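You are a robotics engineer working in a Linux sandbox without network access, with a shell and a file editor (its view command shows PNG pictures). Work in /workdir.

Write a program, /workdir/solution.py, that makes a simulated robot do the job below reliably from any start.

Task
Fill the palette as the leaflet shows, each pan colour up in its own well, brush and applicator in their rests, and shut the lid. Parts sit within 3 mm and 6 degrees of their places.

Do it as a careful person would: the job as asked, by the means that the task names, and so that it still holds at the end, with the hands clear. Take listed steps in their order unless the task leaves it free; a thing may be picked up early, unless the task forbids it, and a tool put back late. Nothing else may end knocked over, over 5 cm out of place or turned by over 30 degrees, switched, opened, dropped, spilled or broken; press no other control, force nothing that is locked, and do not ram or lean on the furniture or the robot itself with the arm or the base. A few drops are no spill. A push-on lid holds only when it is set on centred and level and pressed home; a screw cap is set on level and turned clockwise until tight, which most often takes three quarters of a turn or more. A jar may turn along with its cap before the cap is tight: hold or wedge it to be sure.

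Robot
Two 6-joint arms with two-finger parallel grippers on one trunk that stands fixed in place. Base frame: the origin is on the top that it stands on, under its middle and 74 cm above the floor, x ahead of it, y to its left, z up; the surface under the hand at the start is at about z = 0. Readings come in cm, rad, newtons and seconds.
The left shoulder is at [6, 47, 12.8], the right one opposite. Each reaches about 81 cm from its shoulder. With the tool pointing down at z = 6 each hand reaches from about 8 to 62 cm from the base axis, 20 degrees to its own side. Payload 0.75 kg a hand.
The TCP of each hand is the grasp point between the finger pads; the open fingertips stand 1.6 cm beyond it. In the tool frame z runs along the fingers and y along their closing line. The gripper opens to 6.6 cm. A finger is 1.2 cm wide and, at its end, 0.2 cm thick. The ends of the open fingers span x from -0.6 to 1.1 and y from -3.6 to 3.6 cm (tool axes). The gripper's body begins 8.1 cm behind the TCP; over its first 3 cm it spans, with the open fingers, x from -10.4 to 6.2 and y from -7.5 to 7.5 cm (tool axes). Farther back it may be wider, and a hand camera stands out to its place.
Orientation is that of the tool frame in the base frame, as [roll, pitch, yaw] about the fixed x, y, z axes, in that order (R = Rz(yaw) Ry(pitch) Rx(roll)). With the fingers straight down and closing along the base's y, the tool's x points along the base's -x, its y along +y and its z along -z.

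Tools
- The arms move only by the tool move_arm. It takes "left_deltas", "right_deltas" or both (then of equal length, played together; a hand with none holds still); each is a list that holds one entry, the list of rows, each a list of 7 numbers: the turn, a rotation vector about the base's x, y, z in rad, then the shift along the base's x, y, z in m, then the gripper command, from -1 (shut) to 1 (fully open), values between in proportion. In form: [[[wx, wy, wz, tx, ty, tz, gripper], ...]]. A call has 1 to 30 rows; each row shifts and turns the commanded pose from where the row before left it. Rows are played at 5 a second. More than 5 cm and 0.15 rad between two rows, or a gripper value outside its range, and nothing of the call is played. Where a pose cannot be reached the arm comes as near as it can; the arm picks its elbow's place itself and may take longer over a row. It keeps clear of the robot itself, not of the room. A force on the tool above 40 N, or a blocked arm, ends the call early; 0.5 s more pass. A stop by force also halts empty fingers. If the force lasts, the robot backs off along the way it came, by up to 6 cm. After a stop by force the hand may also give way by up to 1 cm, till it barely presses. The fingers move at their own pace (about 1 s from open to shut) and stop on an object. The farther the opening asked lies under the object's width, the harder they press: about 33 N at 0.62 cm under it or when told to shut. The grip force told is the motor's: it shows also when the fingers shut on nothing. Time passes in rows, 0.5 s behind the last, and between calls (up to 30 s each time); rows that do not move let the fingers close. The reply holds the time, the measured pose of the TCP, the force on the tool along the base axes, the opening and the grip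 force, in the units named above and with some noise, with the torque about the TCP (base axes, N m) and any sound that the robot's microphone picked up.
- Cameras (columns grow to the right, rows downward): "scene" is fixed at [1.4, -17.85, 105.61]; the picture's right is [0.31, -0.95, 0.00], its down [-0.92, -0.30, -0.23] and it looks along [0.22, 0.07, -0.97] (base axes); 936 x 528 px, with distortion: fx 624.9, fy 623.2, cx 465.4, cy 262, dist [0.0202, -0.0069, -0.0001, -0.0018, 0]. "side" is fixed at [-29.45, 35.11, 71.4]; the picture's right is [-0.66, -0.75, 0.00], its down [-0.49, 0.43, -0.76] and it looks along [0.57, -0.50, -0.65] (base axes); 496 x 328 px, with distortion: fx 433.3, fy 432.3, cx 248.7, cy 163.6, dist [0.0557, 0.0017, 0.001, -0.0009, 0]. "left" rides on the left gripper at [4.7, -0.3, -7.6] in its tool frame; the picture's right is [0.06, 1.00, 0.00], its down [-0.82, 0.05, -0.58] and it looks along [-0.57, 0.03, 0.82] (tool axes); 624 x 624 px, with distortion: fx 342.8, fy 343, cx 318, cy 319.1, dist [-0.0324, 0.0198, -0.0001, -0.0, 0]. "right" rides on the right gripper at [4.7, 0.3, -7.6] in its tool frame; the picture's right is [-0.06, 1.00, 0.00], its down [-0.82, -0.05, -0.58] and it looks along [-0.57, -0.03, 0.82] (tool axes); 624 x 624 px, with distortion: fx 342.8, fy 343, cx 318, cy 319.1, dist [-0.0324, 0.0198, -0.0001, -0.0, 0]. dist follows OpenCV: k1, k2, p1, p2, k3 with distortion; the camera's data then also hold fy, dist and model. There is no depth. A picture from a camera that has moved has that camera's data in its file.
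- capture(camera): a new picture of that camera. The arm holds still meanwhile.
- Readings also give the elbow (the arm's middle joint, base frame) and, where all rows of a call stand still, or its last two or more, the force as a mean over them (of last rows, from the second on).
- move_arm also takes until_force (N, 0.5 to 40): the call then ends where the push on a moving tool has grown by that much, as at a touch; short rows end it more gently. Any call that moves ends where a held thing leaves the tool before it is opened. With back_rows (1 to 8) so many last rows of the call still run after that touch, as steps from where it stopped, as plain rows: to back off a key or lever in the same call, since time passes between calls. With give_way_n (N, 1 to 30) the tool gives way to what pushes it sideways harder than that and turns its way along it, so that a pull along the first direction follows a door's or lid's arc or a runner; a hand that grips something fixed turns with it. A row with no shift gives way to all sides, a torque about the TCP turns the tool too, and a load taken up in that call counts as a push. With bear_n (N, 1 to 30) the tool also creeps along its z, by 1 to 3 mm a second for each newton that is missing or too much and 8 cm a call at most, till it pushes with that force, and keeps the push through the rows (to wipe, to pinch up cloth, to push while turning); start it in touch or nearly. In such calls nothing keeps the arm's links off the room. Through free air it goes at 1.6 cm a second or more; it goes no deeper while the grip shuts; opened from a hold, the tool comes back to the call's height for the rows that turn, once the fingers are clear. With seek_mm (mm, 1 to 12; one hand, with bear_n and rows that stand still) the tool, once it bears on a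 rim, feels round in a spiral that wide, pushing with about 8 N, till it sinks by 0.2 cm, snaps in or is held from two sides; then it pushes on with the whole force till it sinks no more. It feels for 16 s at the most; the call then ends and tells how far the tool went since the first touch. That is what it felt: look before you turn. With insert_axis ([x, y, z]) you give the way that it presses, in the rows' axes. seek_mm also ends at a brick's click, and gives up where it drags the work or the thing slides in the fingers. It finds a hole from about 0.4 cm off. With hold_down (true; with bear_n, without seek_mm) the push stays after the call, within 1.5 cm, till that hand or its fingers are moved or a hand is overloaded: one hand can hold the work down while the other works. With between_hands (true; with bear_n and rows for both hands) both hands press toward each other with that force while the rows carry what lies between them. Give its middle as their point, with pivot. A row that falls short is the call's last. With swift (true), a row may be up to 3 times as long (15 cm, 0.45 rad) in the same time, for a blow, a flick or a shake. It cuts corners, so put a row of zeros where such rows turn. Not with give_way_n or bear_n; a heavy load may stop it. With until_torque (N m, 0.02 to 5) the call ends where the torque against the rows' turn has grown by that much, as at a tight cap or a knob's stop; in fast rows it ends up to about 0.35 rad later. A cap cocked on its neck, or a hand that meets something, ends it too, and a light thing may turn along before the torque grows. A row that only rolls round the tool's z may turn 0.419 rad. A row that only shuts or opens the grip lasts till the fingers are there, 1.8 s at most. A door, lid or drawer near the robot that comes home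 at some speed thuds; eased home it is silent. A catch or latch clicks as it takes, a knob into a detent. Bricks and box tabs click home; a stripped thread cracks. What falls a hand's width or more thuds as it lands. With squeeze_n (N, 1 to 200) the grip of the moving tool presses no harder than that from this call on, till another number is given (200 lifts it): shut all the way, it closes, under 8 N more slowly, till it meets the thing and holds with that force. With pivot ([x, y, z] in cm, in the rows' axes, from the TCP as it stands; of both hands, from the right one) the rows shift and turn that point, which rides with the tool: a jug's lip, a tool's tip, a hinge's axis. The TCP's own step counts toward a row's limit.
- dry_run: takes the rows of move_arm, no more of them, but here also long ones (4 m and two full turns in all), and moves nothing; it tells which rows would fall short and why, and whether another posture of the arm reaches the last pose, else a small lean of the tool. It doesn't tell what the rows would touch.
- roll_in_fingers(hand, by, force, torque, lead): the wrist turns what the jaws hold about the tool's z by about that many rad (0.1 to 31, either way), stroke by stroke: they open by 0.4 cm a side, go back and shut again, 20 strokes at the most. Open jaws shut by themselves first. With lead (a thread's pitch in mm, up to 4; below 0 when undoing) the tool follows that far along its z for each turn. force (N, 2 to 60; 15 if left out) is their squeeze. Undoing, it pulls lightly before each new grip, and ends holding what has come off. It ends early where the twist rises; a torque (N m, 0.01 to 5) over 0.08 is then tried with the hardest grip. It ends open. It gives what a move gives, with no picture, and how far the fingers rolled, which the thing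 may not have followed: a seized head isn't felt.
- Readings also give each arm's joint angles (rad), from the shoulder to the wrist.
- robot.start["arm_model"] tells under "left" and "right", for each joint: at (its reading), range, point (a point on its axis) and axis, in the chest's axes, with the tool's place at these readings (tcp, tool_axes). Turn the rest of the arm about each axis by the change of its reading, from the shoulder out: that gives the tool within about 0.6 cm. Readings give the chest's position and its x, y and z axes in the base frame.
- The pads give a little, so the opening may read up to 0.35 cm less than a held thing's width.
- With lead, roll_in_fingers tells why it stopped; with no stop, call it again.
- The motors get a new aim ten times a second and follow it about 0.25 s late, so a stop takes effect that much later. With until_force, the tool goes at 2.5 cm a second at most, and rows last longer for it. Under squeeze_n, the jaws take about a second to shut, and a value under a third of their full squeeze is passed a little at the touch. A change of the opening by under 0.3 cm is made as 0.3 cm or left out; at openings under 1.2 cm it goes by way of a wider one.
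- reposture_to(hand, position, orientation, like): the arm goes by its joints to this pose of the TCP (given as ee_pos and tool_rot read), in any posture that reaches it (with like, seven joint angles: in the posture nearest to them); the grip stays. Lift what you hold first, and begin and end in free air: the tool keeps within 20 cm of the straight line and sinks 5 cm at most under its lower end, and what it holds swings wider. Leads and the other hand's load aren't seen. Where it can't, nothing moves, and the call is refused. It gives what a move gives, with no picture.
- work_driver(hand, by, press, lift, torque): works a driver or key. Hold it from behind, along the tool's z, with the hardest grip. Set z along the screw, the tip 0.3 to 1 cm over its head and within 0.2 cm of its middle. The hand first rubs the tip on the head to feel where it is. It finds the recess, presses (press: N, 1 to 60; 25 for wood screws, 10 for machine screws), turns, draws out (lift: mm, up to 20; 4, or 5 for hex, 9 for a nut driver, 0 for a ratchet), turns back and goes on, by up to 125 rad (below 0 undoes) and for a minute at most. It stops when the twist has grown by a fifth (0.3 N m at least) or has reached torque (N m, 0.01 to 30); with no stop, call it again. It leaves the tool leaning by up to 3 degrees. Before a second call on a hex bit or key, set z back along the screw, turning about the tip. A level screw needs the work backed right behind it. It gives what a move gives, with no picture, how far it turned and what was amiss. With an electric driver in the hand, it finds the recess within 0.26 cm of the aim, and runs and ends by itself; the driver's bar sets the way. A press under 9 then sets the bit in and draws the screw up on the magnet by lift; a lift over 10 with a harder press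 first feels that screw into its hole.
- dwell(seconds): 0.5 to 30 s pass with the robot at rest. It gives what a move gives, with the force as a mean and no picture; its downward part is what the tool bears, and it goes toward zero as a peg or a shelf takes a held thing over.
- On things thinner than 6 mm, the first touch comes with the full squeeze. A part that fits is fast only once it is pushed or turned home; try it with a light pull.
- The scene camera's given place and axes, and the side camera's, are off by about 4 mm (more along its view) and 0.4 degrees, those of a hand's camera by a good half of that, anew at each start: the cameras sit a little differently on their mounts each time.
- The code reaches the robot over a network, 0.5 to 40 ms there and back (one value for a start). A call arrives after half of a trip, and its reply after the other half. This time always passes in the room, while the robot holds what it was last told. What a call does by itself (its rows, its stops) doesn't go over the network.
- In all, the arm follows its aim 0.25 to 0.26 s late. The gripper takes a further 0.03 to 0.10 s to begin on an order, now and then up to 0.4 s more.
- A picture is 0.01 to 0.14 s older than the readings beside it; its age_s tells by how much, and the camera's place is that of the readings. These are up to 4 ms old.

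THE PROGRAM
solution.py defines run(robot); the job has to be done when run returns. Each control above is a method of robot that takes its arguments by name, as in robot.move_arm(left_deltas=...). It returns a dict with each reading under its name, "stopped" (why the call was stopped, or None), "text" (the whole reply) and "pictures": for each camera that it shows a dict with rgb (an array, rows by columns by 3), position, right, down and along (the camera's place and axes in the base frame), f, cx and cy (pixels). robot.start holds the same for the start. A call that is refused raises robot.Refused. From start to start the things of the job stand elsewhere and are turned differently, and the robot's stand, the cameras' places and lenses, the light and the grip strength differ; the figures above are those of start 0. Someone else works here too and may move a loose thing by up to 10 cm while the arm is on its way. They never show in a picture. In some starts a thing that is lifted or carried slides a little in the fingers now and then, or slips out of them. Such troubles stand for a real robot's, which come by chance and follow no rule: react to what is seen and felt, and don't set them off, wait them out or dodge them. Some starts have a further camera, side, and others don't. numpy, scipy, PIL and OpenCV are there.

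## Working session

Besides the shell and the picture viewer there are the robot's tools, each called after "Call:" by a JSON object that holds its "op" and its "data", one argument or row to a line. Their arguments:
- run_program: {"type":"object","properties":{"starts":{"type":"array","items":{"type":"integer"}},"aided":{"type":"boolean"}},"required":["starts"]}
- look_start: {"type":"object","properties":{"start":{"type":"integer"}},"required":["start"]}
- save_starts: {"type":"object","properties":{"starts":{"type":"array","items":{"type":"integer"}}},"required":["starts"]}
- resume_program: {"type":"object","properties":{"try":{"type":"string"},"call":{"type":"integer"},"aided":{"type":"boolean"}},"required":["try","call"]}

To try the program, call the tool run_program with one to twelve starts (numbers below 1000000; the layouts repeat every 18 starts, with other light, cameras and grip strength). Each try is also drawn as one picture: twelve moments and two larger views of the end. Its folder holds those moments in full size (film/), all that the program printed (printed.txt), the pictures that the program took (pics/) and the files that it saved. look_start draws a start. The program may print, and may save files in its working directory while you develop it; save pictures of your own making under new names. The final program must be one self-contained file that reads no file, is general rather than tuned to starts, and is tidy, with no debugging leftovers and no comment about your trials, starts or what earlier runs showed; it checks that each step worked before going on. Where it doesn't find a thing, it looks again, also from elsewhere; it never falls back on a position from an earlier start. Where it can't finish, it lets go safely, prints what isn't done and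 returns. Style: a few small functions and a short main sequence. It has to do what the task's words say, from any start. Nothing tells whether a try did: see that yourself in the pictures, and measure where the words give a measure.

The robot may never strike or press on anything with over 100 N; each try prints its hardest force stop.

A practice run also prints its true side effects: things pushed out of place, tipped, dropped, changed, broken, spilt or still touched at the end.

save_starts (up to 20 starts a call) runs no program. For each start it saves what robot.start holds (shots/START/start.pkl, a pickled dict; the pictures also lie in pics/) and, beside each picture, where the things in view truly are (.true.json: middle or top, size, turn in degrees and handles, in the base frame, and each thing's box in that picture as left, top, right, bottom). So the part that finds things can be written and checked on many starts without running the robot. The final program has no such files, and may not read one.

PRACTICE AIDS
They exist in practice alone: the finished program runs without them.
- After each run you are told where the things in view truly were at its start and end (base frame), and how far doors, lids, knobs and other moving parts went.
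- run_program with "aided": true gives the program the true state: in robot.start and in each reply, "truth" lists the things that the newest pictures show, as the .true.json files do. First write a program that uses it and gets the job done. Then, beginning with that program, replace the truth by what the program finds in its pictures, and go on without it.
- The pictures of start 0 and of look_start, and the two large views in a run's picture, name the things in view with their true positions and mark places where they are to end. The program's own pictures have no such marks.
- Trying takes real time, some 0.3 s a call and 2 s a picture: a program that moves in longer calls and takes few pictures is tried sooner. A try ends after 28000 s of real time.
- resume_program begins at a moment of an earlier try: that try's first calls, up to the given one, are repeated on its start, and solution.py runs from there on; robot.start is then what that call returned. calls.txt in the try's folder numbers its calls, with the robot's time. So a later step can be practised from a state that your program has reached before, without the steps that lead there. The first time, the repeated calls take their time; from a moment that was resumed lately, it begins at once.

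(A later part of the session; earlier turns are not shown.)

View /tmp/m0.png

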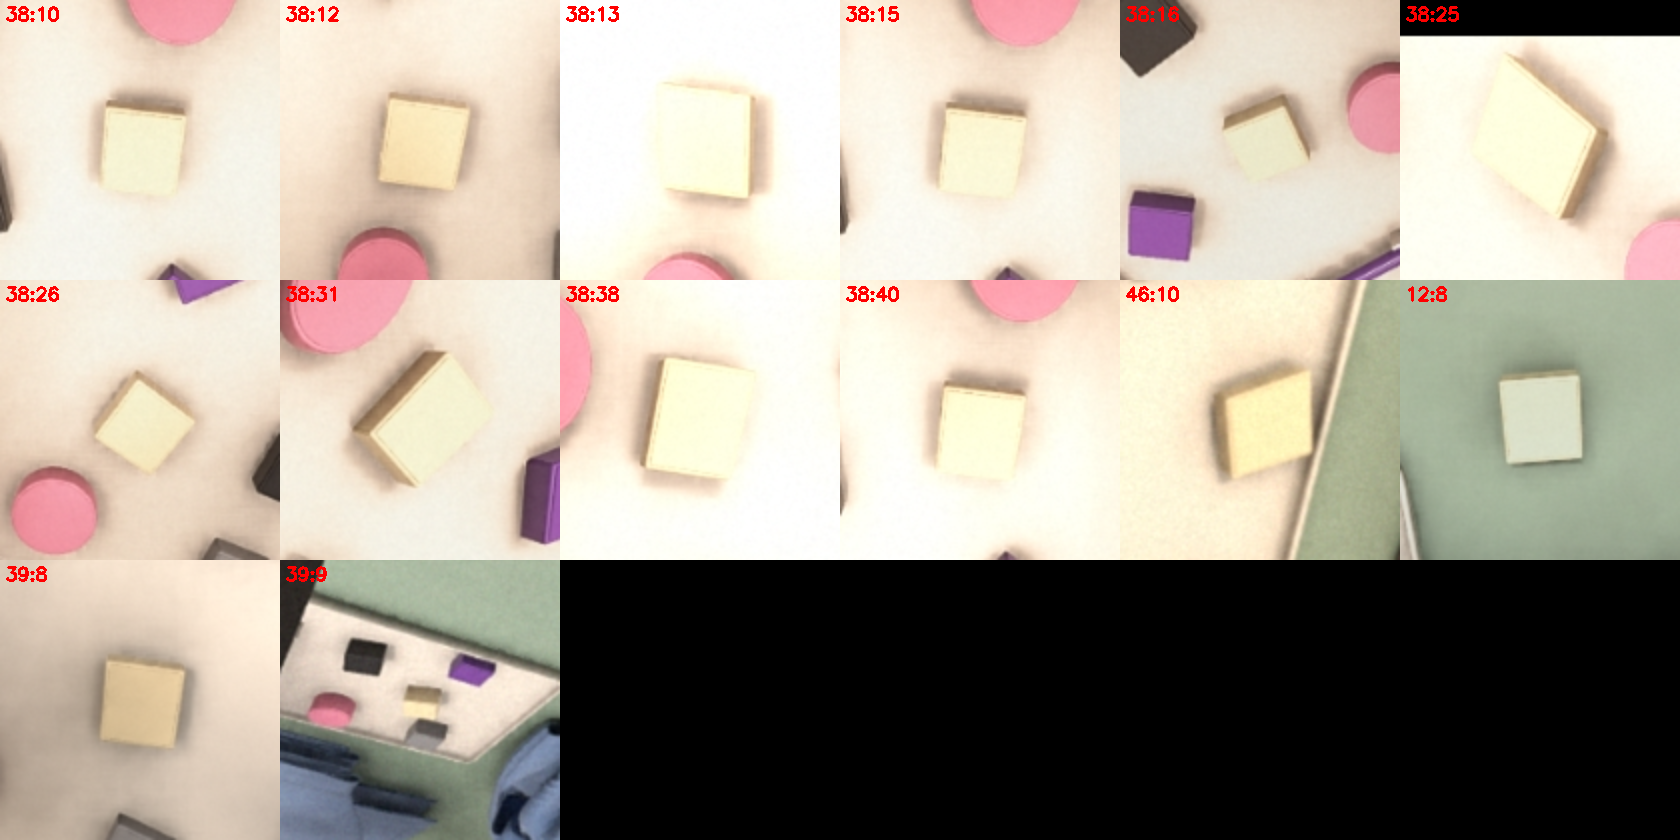

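```bash
cd /workdir; wc -l src/*.py; cat src/a_geom.py src/b_arm.py src/b_shapes.py src/c_view.py
```

```text
   74 src/a_geom.py
  156 src/b_arm.py
   92 src/b_shapes.py
   60 src/c_view.py
   79 src/d_fit.py
  176 src/e_find.py
   60 src/f_leaf.py
   71 src/g_bench.py
  133 src/h_plan.py
  232 src/i_move.py
  186 src/j_work.py
  112 src/k_main.py
  148 src/z_debug.py
 1579 total
"""Fills the make-up palette as its leaflet shows and shuts the lid.

Lengths are in cm, angles in rad, poses are 4 x 4 matrices in the robot's base frame.
"""
from contextlib import contextmanager, suppress
from copy import copy

import cv2
import numpy as np
from numpy.linalg import inv, norm
from scipy.optimize import least_squares, linear_sum_assignment
from scipy.spatial.transform import Rotation

X, Y, Z = range(3)
DEG = np.pi / 180


class Setback(Exception):
    """A step did not work as planned; the robot looks again and tries anew."""


# ---------------------------------------------------------------- geometry

def shift(x, y, z):
    offset = np.stack(np.broadcast_arrays(x, y, z), -1)
    pose = np.tile(np.eye(4), offset.shape[:-1] + (1, 1))
    pose[..., :3, 3] = offset
    return pose


def turn(axis, angle):
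    pose = np.tile(np.eye(4), np.shape(angle) + (1, 1))
    i, j = (axis + 1) % 3, (axis + 2) % 3
    pose[..., i, i] = pose[..., j, j] = np.cos(angle)
    pose[..., j, i] = np.sin(angle)
    pose[..., i, j] = -np.sin(angle)
    return pose


def pose_of(step):
    """The pose that a step (x, y, z, rotation vector) leads to."""
    pose = shift(*step[:3])
    pose[:3, :3] = cv2.Rodrigues(np.array(step[3:], float))[0]
    return pose


def step_of(pose):
    return np.concatenate([pose[..., :3, 3], Rotation.from_matrix(pose[..., :3, :3]).as_rotvec()], -1)


def apply(pose, points):
    return points @ np.swapaxes(pose[..., :3, :3], -1, -2) + pose[..., None, :3, 3]


def unit(vectors):
    return vectors / (norm(vectors, axis=-1, keepdims=True) + 1e-9)


def yaw_of(pose):
    return np.arctan2(pose[1, 0], pose[0, 0])


def flattened(pose):
    return shift(*pose[:2, 3], 0) @ turn(Z, yaw_of(pose))


def grid(*axes):
    return np.stack(np.meshgrid(*axes, indexing='ij'), -1).reshape(-1, len(axes))


def corners_of(pose, half):
    return apply(pose, grid(*[(-1, 1)] * 3) * half)


# ---------------------------------------------------------------- arms

UPPER_ARM, FOREARM, HAND, FULL_GAP = 30.58, 30.0, 19.98, 6.6
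LOWEST = np.array([-2.2, -1.2, 0.33, -2.0, 0.3, -2.9])
HIGHEST = np.array([2.2, 1.38, 2.6, 2.0, 2.1, 2.9])
RAISE, FOLD = np.array([0, -1, 0, 0, 1, 0]), np.array([0, -0.5, 1, 0, -0.5, 0])
DOWN = turn(Y, np.pi)
ASIDE = dict(left=shift(28, 50, 28) @ DOWN, right=shift(24, -64, 28) @ turn(Z, -0.7) @ DOWN)


class Arm:
    """One arm, steered by its true joint angles: the readings plus calibrated offsets."""

    def __init__(self, robot, side):
        self.robot, self.side = robot, side
        self.base = shift(6, 47 if side == 'left' else -47, 12.8)
        self.offset, self.shortfall = np.zeros(6), np.zeros(6)
        self.opening = FULL_GAP
        self.command = self.white = self.part = self.hold = None
        self.note(robot.start)
        self.mount = self.told_mount = inv(self.read) @ camera_pose(robot.start['pictures'][side])
        self.aside = self.joints(ASIDE[side])

    def links(self, q):
        """Frames of the upper arm, the forearm and the tool."""
        q = np.moveaxis(q, -1, 0)
        upper = self.base @ turn(Z, q[0]) @ turn(Y, q[1])
        fore = upper @ shift(0, 0, UPPER_ARM) @ turn(Y, q[2])
        wrist = fore @ shift(0, 0, FOREARM) @ turn(Z, q[3]) @ turn(Y, q[4]) @ turn(Z, q[5])
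        return upper, fore, wrist @ shift(0, 0, HAND)

    def tool(self, q=None):
        return self.links(self.q if q is None else q)[2]

    def joints(self, tool):
        x, y, z = np.moveaxis((inv(self.base) @ tool @ shift(0, 0, -HAND))[..., :3, 3], -1, 0)
        cosine = (x * x + y * y + z * z - UPPER_ARM ** 2 - FOREARM ** 2) / (2 * UPPER_ARM * FOREARM)
        bend = np.arccos(np.clip(cosine, -1, 1))
        waist = np.arctan2(y, x)
        lean = np.arctan2(np.hypot(x, y), z) - np.arctan2(FOREARM * np.sin(bend), UPPER_ARM + FOREARM * np.cos(bend))
        wrist = turn(Y, -lean - bend) @ turn(Z, -waist) @ tool
        return np.stack([waist, lean, bend, np.arctan2(wrist[..., 1, 2], wrist[..., 0, 2]),
                         np.arccos(np.clip(wrist[..., 2, 2], -1, 1)),
                         np.arctan2(wrist[..., 2, 1], -wrist[..., 2, 0])], -1)

    @property
    def q(self):
        return self.joints(self.read) + self.offset

    def note(self, reply):
        self.reply = reply
        self.read = shift(*reply[self.side + '_ee_pos'])
        self.read[:3, :3] = Rotation.from_euler('xyz', reply[self.side + '_tool_rot']).as_matrix()
        self.gap = reply[self.side + '_finger_gap']

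    def aims(self, path):
        """The commands that hold the joints at the waypoints against the arm's weight."""
        upper, fore, hand = np.sin(np.cumsum(path[:, [1, 2, 4]], 1)).T
        sag = np.outer(0.015 * upper, [0, 1, 0, 0, 0, 0]) + np.outer(0.0115 * fore + 0.004 * hand, [0, 1, 1, 0, 0, 0])
        return path - self.offset + self.shortfall - sag

    def leads(self, path, scale):
        """How far the command must lead each joint on each leg of a path to overcome its friction."""
        friction = np.array([5.2, 9, 9.5, 2.5, 2.8, 5]) + np.sin(path[1:, 1:2]) * [0, 7, 0, 0, 0, 0]
        return np.tanh(np.diff(path, axis=0) / scale) * friction / 1000

    def play(self, rows, **options):
        """Plays rows of (shift, rotation vector); a call that ends early leaves the command unknown."""
        rows = [[*row[3:], *(row[:3] / 100), 2 * self.opening / FULL_GAP - 1] for row in np.array(rows, float)]
        for first in range(0, len(rows), 30):
            self.note(self.robot.move_arm(**{self.side + '_deltas': [rows[first:first + 30]]}, **options))
            if self.reply['stopped'] or 'out of reach' in self.reply['text']:
                self.command = None
                raise Setback(f"the {self.side} arm stopped: {self.reply['stopped'] or 'out of reach'}")

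    def grip(self, opening, **options):
        self.opening = min(opening, FULL_GAP)
        self.play(np.zeros((1, 6)), **options)

    def holds(self, part):
        return self.opening == 0 and abs(self.gap - part.shape.width + 0.1) < 0.35

    def regain(self):
        """Backs off into free air and makes the command known again."""
        if self.read[2, 3] < 15:
            with suppress(Setback):
                self.play([[0, 0, 0.5, 0, 0, 0]] * 3 + [[*-1.5 * self.read[:3, 2], 0, 0, 0]] * 3)
        q = self.joints(self.read)
        q = q + 0.03 * RAISE + max(0.5 - q[2], 0) * FOLD
        goal = self.tool(q)
        self.note(self.robot.reposture_to(hand=self.side, position=list(goal[:3, 3]),
                                          orientation=list(Rotation.from_matrix(goal[:3, :3]).as_euler('xyz')),
                                          like=self.reply[self.side + '_joint angles']))
        self.command = q

    def steer(self, commands, pace):
        """Leads the command through joint waypoints, easing in and out."""
        dense = densify(np.array([self.command, *commands]), 0.02)
        steps = steps_between(self.tool(dense))
        lengths = np.maximum(norm(steps[:, :3], axis=1) / 4.5, norm(steps[:, 3:], axis=1) / 0.135) / pace
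        length = np.r_[0, np.cumsum(lengths)]
        count = int(length[-1]) + (3 if length[-1] > 1 else 1)
        eased = np.cumsum(np.r_[0, [min(k + 1, count - k, 3) for k in range(count)]])
        marks = eased / eased[-1] * length[-1]
        self.play(steps_between(self.tool(np.stack([np.interp(marks, length, joint) for joint in dense.T], -1))))
        self.command = dense[-1]

    def follow(self, path, pace=1.0):
        """Moves through joint waypoints. Brisk moves are in free air, so what they fall short by is learnt."""
        path = np.array([self.q, *path])
        aims, leads = self.aims(path), self.leads(path, 0.004)
        self.steer(np.vstack(np.stack([aims[:-1] + leads, aims[1:] + leads], 1)), pace)
        if pace >= 0.4:
            self.shortfall += 0.15 * np.clip(path[-1] - self.q, -0.015, 0.015)

    def reach(self, tools, pace=0.4):
        """Moves slowly through tool poses that lie close together."""
        self.follow(self.joints(np.reshape(tools, (-1, 4, 4))), pace)

    def sink(self, height):
        """Goes on straight down to a height just below, by what the readings show to be left of the way."""
        goal = shift(0, 0, height - self.tool()[2, 3]) @ self.tool()
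        self.steer([self.command + self.joints(goal) - self.q], 0.15)

    def trace(self, tools):
        """Moves to the first of the tool poses, then through the others at one for each row."""
        path = np.array([self.q, *self.joints(tools)])
        commands = self.aims(path[1:]) + self.leads(path, 0.002)
        self.steer(commands[:1], 0.2)
        self.play(steps_between(self.tool(commands)))
        self.command = commands[-1]

    def look(self):
        picture = self.robot.capture(camera=self.side)['pictures'][self.side]
        self.read = camera_pose(picture) @ inv(self.told_mount)
        fingers = [apply(self.tool(), finger(self.gap, side, 8.3, 0.13).reshape(-1, 3)) for side in (-1, 1)]
        return View(picture, self.tool() @ self.mount, fingers, self.white)


def steps_between(poses):
    spins = Rotation.from_matrix(poses[1:, :3, :3] @ np.swapaxes(poses[:-1, :3, :3], 1, 2)).as_rotvec()
    return np.hstack([np.diff(poses[:, :3, 3], axis=0), spins])


def densify(path, step):
    legs = [np.linspace(a, b, 2 + int(np.abs(b - a).max() / step))[1:] for a, b in zip(path, path[1:])]
    return np.vstack([path[:1], *legs])


def camera_pose(picture):
    pose = shift(*picture['position'])
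    axes = np.array([picture['right'], picture['down'], picture['along']]).T
    pose[:3, :3] = Rotation.from_matrix(axes).as_matrix()
    return pose


# ---------------------------------------------------------------- shapes

def edges_of(rings, creases=(), upright=True, spacing=0.35):
    """Points along the edges of a solid that is given as a stack of anticlockwise polygons.

    Each comes with its edge's direction and the normals of the two faces that meet there.
    An edge shows where one of these faces the camera; a crease shows also where both do.
    """
    rings = np.array(rings, float)
    around, along = np.roll(rings, -1, 1) - rings, np.diff(rings, axis=0)
    faces = np.cross(around[1:] + around[:-1], along)
    lid = np.cross(around[:1], np.roll(around[:1], -1, 1))
    last = lid if along.sum(0)[0] @ lid[0, 0] > 1e-6 else -lid
    crease = np.isin(np.arange(len(rings)), creases)[:, None, None] + 0 * rings
    edges = np.stack([rings, around, np.vstack([-lid, faces]), np.vstack([faces, last]), crease], -2)
    if upright:
        edges = np.vstack([edges, np.stack([rings[:-1], along, np.roll(faces, 1, 1), faces, 0 * along], -2)])
    edges = edges.reshape(-1, 5, 3)
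    counts = np.ceil(norm(edges[:, 1], axis=1) / spacing).astype(int)
    edges = np.repeat(edges, counts, 0)
    edges[:, 0] += edges[:, 1] * np.concatenate([(np.arange(n) + 1.5) / (n + 2) for n in counts])[:, None]
    edges[:, 1:4] = unit(edges[:, 1:4])
    return edges


def stack(outline, profile, centre=(0, 0)):
    """Rings of a solid whose outline is scaled to each (height, size) of the profile."""
    return np.array([np.c_[centre + outline * size, np.full(len(outline), z)] for z, size in profile])


BLOCK = np.array([[1, -1], [1, 1], [-1, 1], [-1, -1]])
CIRCLE = np.array([[np.cos(angle), np.sin(angle)] for angle in np.arange(28) * np.pi / 14]) * 1.003


class Shape:
    """A kind of part. Its origin is its middle; the fingers close along its y.

    turns is its symmetry, seat its height over the floor where it belongs, tip_depth how far the fingertips
    reach below its middle, and twist how far from square they may close on it. Walls round it leave
    the edges above rim in sight.
    """

    def __init__(self, rings, creases, half, turns, seat, rim, tip_depth=-0.2, twist=0.0):
        self.edges, self.half = edges_of(rings, creases), np.array(half)
        self.upper_edges = self.edges[self.edges[:, 0, 2] > rim]
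        self.seat, self.tip_depth, self.width = seat, tip_depth, 2 * half[1]
        self.turns = turn(Z, np.arange(turns) * 2 * np.pi / turns)
        yaws, self.twists = grid(np.arange(turns) * 2 * np.pi / turns, np.unique([-twist, 0, twist])).T
        self.starts = turn(Z, yaws + self.twists)


STICK_PROFILE = [(-5.5, 0.3), (-4.4, 0.38), (-3.6, 0.455), (3.6, 0.455), (4.4, 0.38), (5.5, 0.3)]
SQUARE = Shape(stack(BLOCK, [(-0.685, 1.485), (0.685, 1.485)]), [1], (1.5, 1.5, 0.7), 4, 0.7, 0.2, twist=15 * DEG)
ROUND = Shape(stack(CIRCLE, [(-0.685, 1.89), (0.685, 1.89)]), [1], (1.9, 1.9, 0.7), 24, 0.7, 0.2)
STICK = Shape(stack(CIRCLE[::2], STICK_PROFILE)[..., [2, 0, 1]], [1, 2, 3, 4], (5.6, 0.45, 0.45), 2, 1.05, -1, 0.2)

FLOOR, WALL, PALETTE_HALF = 0.9, 0.56, np.array([15.2, 7.4, 1.3])
TRAY_FLOOR, TRAY_HALF = 0.4, np.array([13, 10.5, 0.8])
SQUARE_WELLS = [(4.6 * column - 12, y) for y in (4.4, -0.35) for column in range(5)]
ROUND_WELLS = [(11.7, 4.55), (11.7, -0.7)]
RESTS = [(-7.05, -5.03), (6.95, -5.03)]
HINGE, LID_LENGTH, LID_DEPTH, LID_OPEN = shift(0, 7.58, 1.6), 15.1, 2.0, 119 * DEG


def palette_edges():
    def well(outline, centre, outer, inner, height):
        return stack(outline, [(FLOOR, outer), (FLOOR + height, outer), (FLOOR + height, inner), (FLOOR, inner)], centre)

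    def post(centre, half, height):
        return stack(BLOCK * half, [(FLOOR, 1), (FLOOR + height, 1)], centre)
    wells = [well(BLOCK, centre, 1.857, 1.556, WALL) for centre in SQUARE_WELLS]
    wells += [well(CIRCLE, centre, 2.31, 1.955, 0.51) for centre in ROUND_WELLS]
    posts = [post((x + dx, y), (0.15, 0.7), 1.27) for x, y in RESTS for dx in (-5.9, 5.9)]
    posts += [post((x + dx, y + dy), (0.3, 0.145), 1.19) for x, y in RESTS for dx, dy in BLOCK * (2.8, 0.655)]
    return np.vstack([edges_of(rings, upright=False) for rings in wells] + [edges_of(rings) for rings in posts])


PALETTE = palette_edges()
TRAY = edges_of(stack(BLOCK * TRAY_HALF[:2], [(0.4, 1), (0.55, 1)]), spacing=0.7)
TIP, TIP_X = 1.6, 0.36


def finger(gap, side, length, spread=0.0):
    """Rings of the wedge at a finger's end, in the tool frame."""
    rings = []
    for back in (length, 0):
        half_x, thickness = 0.507 + (0.189 + spread) * back, 0.19 + 0.39 * back
        centre = TIP_X + 0.021 * back, side * (gap + thickness) / 2
        rings.append(stack(BLOCK * (half_x, thickness / 2), [(TIP - back, 1)], centre)[0])
    return np.array(rings)


# ---------------------------------------------------------------- pictures

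MAP_CORNER, MAP_SIZE, MAP_SCALE = np.array([0, -70]), (62, 112), 5
CHANNELS = np.array([[1 / 3, 1, 0.5], [1 / 3, -1, 0.5], [1 / 3, 0, -1]], np.float32)


class View:
    """A picture, the pose it was taken from, and the solids (clouds of corners) that hide parts of it."""

    def __init__(self, picture, pose, blockers=(), white=None):
        self.picture, self.pose, self.blockers, self.white = picture, pose, list(blockers), white
        self.rgb = picture['rgb'].astype(np.float32)
        self.smooth = cv2.GaussianBlur(self.rgb @ CHANNELS, (0, 0), 0.7)

    def behind(self, blockers):
        """The same view with more things in the way."""
        view = copy(self)
        view.blockers = [*self.blockers, *blockers]
        return view

    def project(self, points):
        lens = self.picture
        x, y, depth = np.moveaxis(apply(inv(self.pose), points), -1, 0)
        x, y = x / np.maximum(depth, 0.5), y / np.maximum(depth, 0.5)
        k1, k2, p1, p2 = lens['dist'][:4]
        r2 = np.minimum(x * x + y * y, 2.5)
        radial = 1 + k1 * r2 + k2 * r2 * r2 + 2 * (p1 * y + p2 * x)
        return np.stack([lens['f'] * (x * radial + p2 * r2) + lens['cx'],
                         lens['fy'] * (y * radial + p1 * r2) + lens['cy']], -1)

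    def slopes(self, border):
        """Relative change of each channel along the columns and the rows, with an empty border."""
        soft = cv2.GaussianBlur(self.smooth, (0, 0), 0.8)
        slopes = np.stack(np.gradient(soft, axis=(1, 0)), -1) / (soft[..., :1, None] + 15)
        return np.pad(slopes, [(border, border)] * 2 + [(0, 0)] * 2)

    def open_sight(self):
        """1 where the picture shows what lies behind the blockers, else 0."""
        mask = np.zeros(self.rgb.shape[:2], np.uint8)
        mask[2:-2, 2:-2] = 1
        for corners in self.blockers:
            cv2.fillConvexPoly(mask, cv2.convexHull(self.project(corners).round().astype(np.int32)), 0)
        return mask

    def from_above(self, height):
        """The picture redrawn as a map of the table at that height (rows along x), and where it holds."""
        pixels = self.project(map_points(height))
        blurred = cv2.GaussianBlur(self.rgb, (0, 0), 0.1 * self.picture['f'] / self.pose[2, 3] / MAP_SCALE + 0.3)
        return sample(blurred, pixels), sample(self.open_sight(), pixels) > 0


def map_points(height):
    x, y = (np.arange(size * MAP_SCALE) / MAP_SCALE + corner for size, corner in zip(MAP_SIZE, MAP_CORNER))
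    return grid(x, y, [height]).reshape(len(x), len(y), 3)


def sample(image, pixels):
    return cv2.remap(image, pixels.astype(np.float32), None, cv2.INTER_LINEAR)
```

```bash
cd /workdir; cat src/d_fit.py src/e_find.py
```

```text
def seen_edges(view, edges, pose, mask):
    """The edge points that the view shows: in the solid's frame, as pixels, their outward normals,
    and which of them lie on the outline."""
    to_eye = (inv(pose) @ view.pose)[:3, 3] - edges[:, 0]
    facing = np.einsum('ijk,ik->ji', edges[:, 2:4], to_eye) / norm(to_eye, axis=1)
    outline = facing[0] * facing[1] < 0
    keep = outline | ((facing.min(0) > 0.3) & (edges[:, 4, 0] > 0))
    points, along, face, other_face, _ = np.moveaxis(edges[keep], 1, 0)
    pixels, ahead, outside = view.project(apply(pose, np.array([
        points, points + 0.01 * along, points + 0.01 * (face + other_face)])))
    normals = unit((ahead - pixels) @ [[0, 1], [-1, 0]])
    normals *= np.where(((outside - pixels) * normals).sum(1) > 0, 1, -1)[:, None]
    shown = sample(mask, pixels[None] + normals * np.array([-1, 3])[:, None, None]).all(0) if len(points) else []
    return points[shown], pixels[shown], normals[shown], outline[keep][shown]


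def contrast(change, dark):
    """Strength of a change of colour; round a dark solid only a step up in brightness counts."""
    return change[..., 0] if dark else norm(change, axis=-1)


def best_shift(slopes, pixels, normals, reach, dark):
    """The score and the shift, up to reach pixels, that lays most edge points on edges of the picture."""
    votes, thin = 0, len(pixels) // 200 + 1
    for (u, v), normal in zip(pixels[::thin].round().astype(int), normals[::thin].astype(np.float32)):
        patch = slopes[v:v + 2 * reach + 1, u:u + 2 * reach + 1]
        across, along = (contrast(patch @ way, dark) for way in (normal, normal[::-1] * np.float32([1, -1])))
        votes = votes + np.tanh(30 * np.maximum(across - np.abs(along), 0)) * thin
    _, top, _, where = cv2.minMaxLoc(cv2.GaussianBlur(votes, (0, 0), 1))
    return top - 0.35 * len(pixels), np.array(where) - reach


def nearest_edges(view, pixels, normals, radius, dark):
    """The strongest edge within the radius along each normal, and whether there is one."""
    steps = np.arange(-radius - 1, radius + 1.1, 0.5)
    profile = sample(view.smooth, pixels[:, None] + steps[:, None] * normals[:, None])
    strength = contrast(profile[:, 2:] - profile[:, :-2], dark) / (profile[..., :1].mean(1) + 15)
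    before, peak, after = strength[:, :-2], strength[:, 1:-1], strength[:, 2:]
    offsets = steps[2:-2] + 0.25 * (before - after) / np.minimum(before - 2 * peak + after, -1e-9)
    merit = np.where((peak > 0.018) & (peak >= np.maximum(before, after)), peak * (1 - 0.4 * (steps[2:-2] / radius) ** 2), 0)
    best = np.arange(len(pixels)), merit.argmax(1)
    return pixels + np.clip(offsets[best], -radius, radius)[:, None] * normals, merit[best] > 0


def softened(residuals, scale):
    return residuals / np.sqrt(1 + (residuals / scale) ** 2)


class Fit:
    """A solid's pose, fitted to the edges in a view.

    slack is how far the pose may be from the best of the guesses (x, y, z, turns about them, in the solid's
    frame), reach how many pixels it may be off. support is the share of its visible outline that was found.
    """

    def __init__(self, view, edges, guesses, slack, reach, dark=False):
        mask, slopes = view.open_sight(), view.slopes(reach)
        self.support = self.count = 0
        tries = [(guess, *seen_edges(view, edges, guess, mask)[:3]) for guess in np.reshape(guesses, (-1, 4, 4))]
        tries = [(*best_shift(slopes, *t[2:], reach, dark), *t) for t in tries if len(t[1]) >= 10]
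        if not tries:
            return
        _, moved, guess, points, pixels, normals = max(tries, key=lambda t: t[0])
        found, sharp, step = pixels + moved, np.ones(len(points)), np.zeros(6)

        def misfit(step):
            return sharp * ((view.project(apply(guess @ pose_of(step * slack), points)) - found) * normals).sum(1)
        for scale, radius in ((50, 5), (2, 3), (1.5, 2.5), (1.2, 2.5), (1, None)):
            step = least_squares(lambda s: np.r_[softened(misfit(s), scale), s], step, method='lm', xtol=1e-4, ftol=1e-4).x
            self.pose = guess @ pose_of(step * slack)
            if radius:
                points, pixels, normals, outline = seen_edges(view, edges, self.pose, mask)
                if outline.sum() < 10:
                    return
                found, sharp = nearest_edges(view, pixels, normals, radius, dark)
        self.points, self.hits = points, sharp & (np.abs(misfit(step)) < 1.5)
        self.count, self.support = self.hits.sum(), self.hits[outline].mean()


# ---------------------------------------------------------------- finding things

def tones(rgb, white):
    """Log brightness, red against green, and yellow against blue."""
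    return np.log(rgb / white + 0.08).astype(np.float32) @ CHANNELS


def white_of(view, palette):
    """The colour that the palette's white floor has for this camera, where it is not overexposed."""
    picture, valid = view.from_above(1)
    pixels = picture[valid & (map_distance(palette, PALETTE_HALF) < -0.6)]
    pixels = pixels[pixels.max(1) <= max(240, np.percentile(pixels.max(1), 50))]
    low, high = np.percentile(pixels.min(1), [75, 95])
    return pixels[(pixels.min(1) >= low) & (pixels.min(1) <= high)].mean(0)


def unlikeness(tone, wanted):
    """The squared distance of a tone from the wanted one, which may lie in shadow."""
    change = tone - np.float32(wanted)
    spread = 0.055 + 0.22 * np.hypot(*wanted[1:])
    light = change[..., 0] / np.where(change[..., 0] < 0, 0.6, 0.35)
    return light ** 2 + (change[..., 1] ** 2 + change[..., 2] ** 2) / spread ** 2


def beyond(points, half):
    """Signed distance of points from a centred box."""
    excess = np.abs(points) - half
    return norm(np.maximum(excess, 0), axis=-1) + np.minimum(excess.max(-1), 0)


def best_match(scores, distance, size, band, yaws, allowed):
    """Where on a map of scores a figure, given by its signed distance, stands out most from the band round it."""
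    span = np.arange(-int(size * MAP_SCALE), int(size * MAP_SCALE) + 1) / MAP_SCALE
    best = (-1, None)
    for yaw in yaws:
        away = distance(grid(span, span) @ turn(Z, yaw)[:2, :2]).reshape(len(span), -1)
        inside, around = away < 0, (away > band[0]) & (away < band[1])
        response = cv2.filter2D(scores, -1, inside / inside.sum() - around / around.sum(), borderType=cv2.BORDER_CONSTANT)
        _, top, _, (column, row) = cv2.minMaxLoc(response, allowed.astype(np.uint8))
        if top > best[0] and row >= 0:
            best = top, shift(*(MAP_CORNER + np.array([row, column]) / MAP_SCALE), 0) @ turn(Z, yaw)
    return best


def spot_palette(view):
    """The palette's rough pose, from the pattern of its dark wells."""
    def from_walls(points):
        squares = np.abs(points[:, None] - SQUARE_WELLS).max(-1).min(1) - 1.7
        rounds = norm(points[:, None] - ROUND_WELLS, axis=-1).min(1) - 2.13
        nearest = np.minimum(squares, rounds)
        return np.where(nearest < -0.25, 9, nearest - 0.25)
    picture, valid = view.from_above(FLOOR + 0.3)
    light = np.log(picture.mean(-1) + 15)
    dark = np.clip(cv2.morphologyEx(light, cv2.MORPH_BLACKHAT, np.ones((7, 7))), 0, 0.4) * valid
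    return best_match(dark, from_walls, 16, (0.1, 0.4), np.arange(0, 360, 2.5) * DEG, valid)


def spot_trays(pale, allowed):
    """The poses of the two trays, from the pale rims that a map shows."""
    def from_rim(points):
        away = beyond(points, TRAY_HALF[:2])
        return np.where(away < -2.5, 9, away)
    trays = []
    for _ in range(2):
        trays.append(best_match(pale, from_rim, 19, (0, 1.5), np.arange(0, 180, 2) * DEG, allowed)[1])
        allowed = allowed & (map_distance(trays[-1], TRAY_HALF) > 8)
    return trays


def map_distance(pose, half):
    """How far each point of the map lies outside the footprint of a level box."""
    return beyond(apply(inv(pose), map_points(0))[..., :2], half[:2])


def map_table(view, palette, solids):
    """The trays, and for each point of the map the room to the nearest clutter. The solids are no clutter."""
    picture, valid = view.from_above(1)
    tone = tones(picture, view.white)
    table = np.median(tone[map_distance(palette @ shift(0, -10, 0), (15, 1.5)) < 0], 0)
    change = tone - table
    pale = np.clip(1 - norm(tone[..., 1:], axis=-1) / norm(table[1:]), 0, 0.5) + np.clip(2 * change[..., 0], 0, 0.5)
    known = valid & ~view.behind(solids).from_above(1)[1]
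    trays = spot_trays(np.where(valid & ~known, pale, 0.4).astype(np.float32), map_distance(palette, PALETTE_HALF) > 8)
    for tray in trays:
        known |= map_distance(tray, TRAY_HALF) < 1.5
    bare = valid & (norm(change[..., 1:], axis=-1) < 0.09) & (np.abs(change[..., 0] + 0.15) < 0.45)
    disc = cv2.getStructuringElement(cv2.MORPH_ELLIPSE, (6 * MAP_SCALE + 1,) * 2)
    free = cv2.morphologyEx(cv2.medianBlur((bare | known).astype(np.uint8), 9), cv2.MORPH_CLOSE, disc)
    return trays, cv2.distanceTransform(free, cv2.DIST_L2, 5) / MAP_SCALE


TONES = dict(cream=(0.08, 0.02, 0.15), gold=(-0.35, 0.2, 0.86), brown=(-0.75, 0.31, 0.35), green=(-0.64, -0.5, 0.27),
             blue=(-0.56, -0.36, -0.76), black=(-1.1, -0.01, -0.04), purple=(-0.44, 0.37, -0.48),
             red=(-0.76, 1.05, 0.45), teal=(-0.53, -0.88, -0.48), grey=(-0.3, -0.03, -0.06),
             pink=(-0.13, 0.42, 0.01), orange=(-0.38, 0.54, 0.79), brush=(-0.6, 0.33, -0.48), applicator=(-0.5, 0.24, 0.9))
BARE = (0.1, 0, 0)
SHAPES = dict.fromkeys(TONES, SQUARE) | dict(pink=ROUND, orange=ROUND, brush=STICK, applicator=STICK)


def lit_tones(rgb, floor_white):
    """Tones for the light on the floor round them. What glares beyond that is cream, washed out by the light."""
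    tone = tones(rgb, floor_white)
    glaring = (tone[..., :1] > 0.16) & (norm(tone[..., 1:], axis=-1, keepdims=True) < 0.14)
    return np.where(glaring, np.float32(TONES['cream']), tone)


def spot_part(name, tone, valid, allowed):
    """How well, and where, a map of tones shows a patch of the part's colour and outline."""
    scores = (np.exp(-0.5 * unlikeness(tone, TONES[name])) * valid).astype(np.float32)
    if SHAPES[name] is STICK:
        return best_match(scores, lambda p: beyond(p, (3.5, 0.35)), 5.5, (0.4, 1.2), np.arange(0, 180, 6) * DEG, allowed)
    radius = SHAPES[name].half[0]
    return best_match(scores, lambda p: norm(p, axis=1) - radius + 0.1, 4, (1.0, 1.7), [0], allowed)


def shows_colour(view, pose, part, doubt):
    """Whether a solid's top is in sight and has the part's colour rather than another, given some benefit of the doubt."""
    half = part.shape.half
    top = view.project(apply(pose, grid(*[np.linspace(-0.6, 0.6, 7)] * 2, [0.9]) * half))[None]
    floor = view.project(apply(pose, np.c_[np.sign(CIRCLE) * np.minimum(1, 1.5 * np.abs(CIRCLE)) * (half[:2] + 0.8),
                                           np.full(len(CIRCLE), -half[2])]))[None]
    shown = sample(view.open_sight(), top) > 0
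    if shown.mean() < 0.6:
        return False
    light = np.percentile((sample(view.rgb, floor) / view.white).max(-1), 75)
    tone = np.median(lit_tones(sample(view.rgb, top)[shown], view.white * light), 0)
    rivals = [BARE] * int(tone[0] > -0.06) + [TONES[name] for name in TONES if SHAPES[name] is part.shape]
    return unlikeness(tone, TONES[part.name]) <= min(unlikeness(tone, rival) for rival in rivals) + doubt


def fit_near(view, edges, guesses, slack, reach):
    """Edges fitted within reach (cm) of the guesses."""
    distance = norm(np.reshape(guesses, (-1, 4, 4))[0, :3, 3] - view.pose[:3, 3])
    return Fit(view, edges, guesses, slack, int(reach * view.picture['f'] / distance) + 2)


def fit_lying(view, part, guesses, reach):
    """A part fitted near the guesses: flat on its floor or, if it is askew, at any slant; then it is set level."""
    if not part.askew:
        return fit_near(view, part.shape.edges, guesses, [1, 1, 0.12, 0.01, 0.01, 0.15], reach)
    slants = [np.eye(4), *turn(X, [-0.3, 0.3]), *turn(Y, [-0.3, 0.3])]
    fit = fit_near(view, part.shape.upper_edges, np.reshape(guesses, (-1, 1, 4, 4)) @ slants,
                   [1, 1, 0.3, 0.1, 0.1, 0.15], reach + 0.4)
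    if fit.count:
        fit.pose = shift(0, 0, fit.pose[2, 3]) @ flattened(fit.pose)
    return fit


def spots_of(view, part, allowed):
    """Places on the map where a view shows the part's colour and outline, and how clearly; the likeliest first."""
    picture, valid = view.from_above(2 * part.shape.half[2] + TRAY_FLOOR)
    light = (picture / view.white).max(-1)
    for smoothing in (cv2.MORPH_CLOSE, cv2.MORPH_OPEN):
        light = cv2.morphologyEx(light, smoothing, np.ones((5 * MAP_SCALE,) * 2))
    tone = lit_tones(picture, view.white * np.maximum(light, 0.4)[..., None])
    for _ in range(3):
        score, spot = spot_part(part.name, tone, valid, allowed & valid)
        if score < 0.15:
            return
        yield spot, score
        allowed = allowed & (map_distance(spot, part.shape.half) > 1)


def lid_angle_in(view, palette):
    """The angle at which the lid's pink walls explain most of the picture beside the palette's own pink rim."""
    tone = tones(view.rgb, view.white)
    rim = [corners_of(palette @ shift(*middle * PALETTE_HALF), PALETTE_HALF * (1 - middle ** 2) + 0.6)
           for middle in np.array([[1, 0, 0], [-1, 0, 0], [0, 1, 0], [0, -1, 0]])]
    evidence = np.where((tone[..., 1] > 0.25) & (np.abs(tone[..., 2]) < 0.25), 1., -1.) * view.behind(rim).open_sight()
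    depths = np.linspace(0.3, LID_DEPTH - 0.3, 6)
    walls = np.vstack([grid(np.arange(-15, 15, 0.2), [-LID_LENGTH], depths), grid([-15.1, 15.1], np.arange(-15, 0, 0.2), depths)])
    angles = np.arange(0, 126) * DEG
    pixels = view.project(apply(palette @ HINGE @ turn(X, -angles), walls))
    return angles[sample(evidence, pixels).sum(1).argmax()]
```

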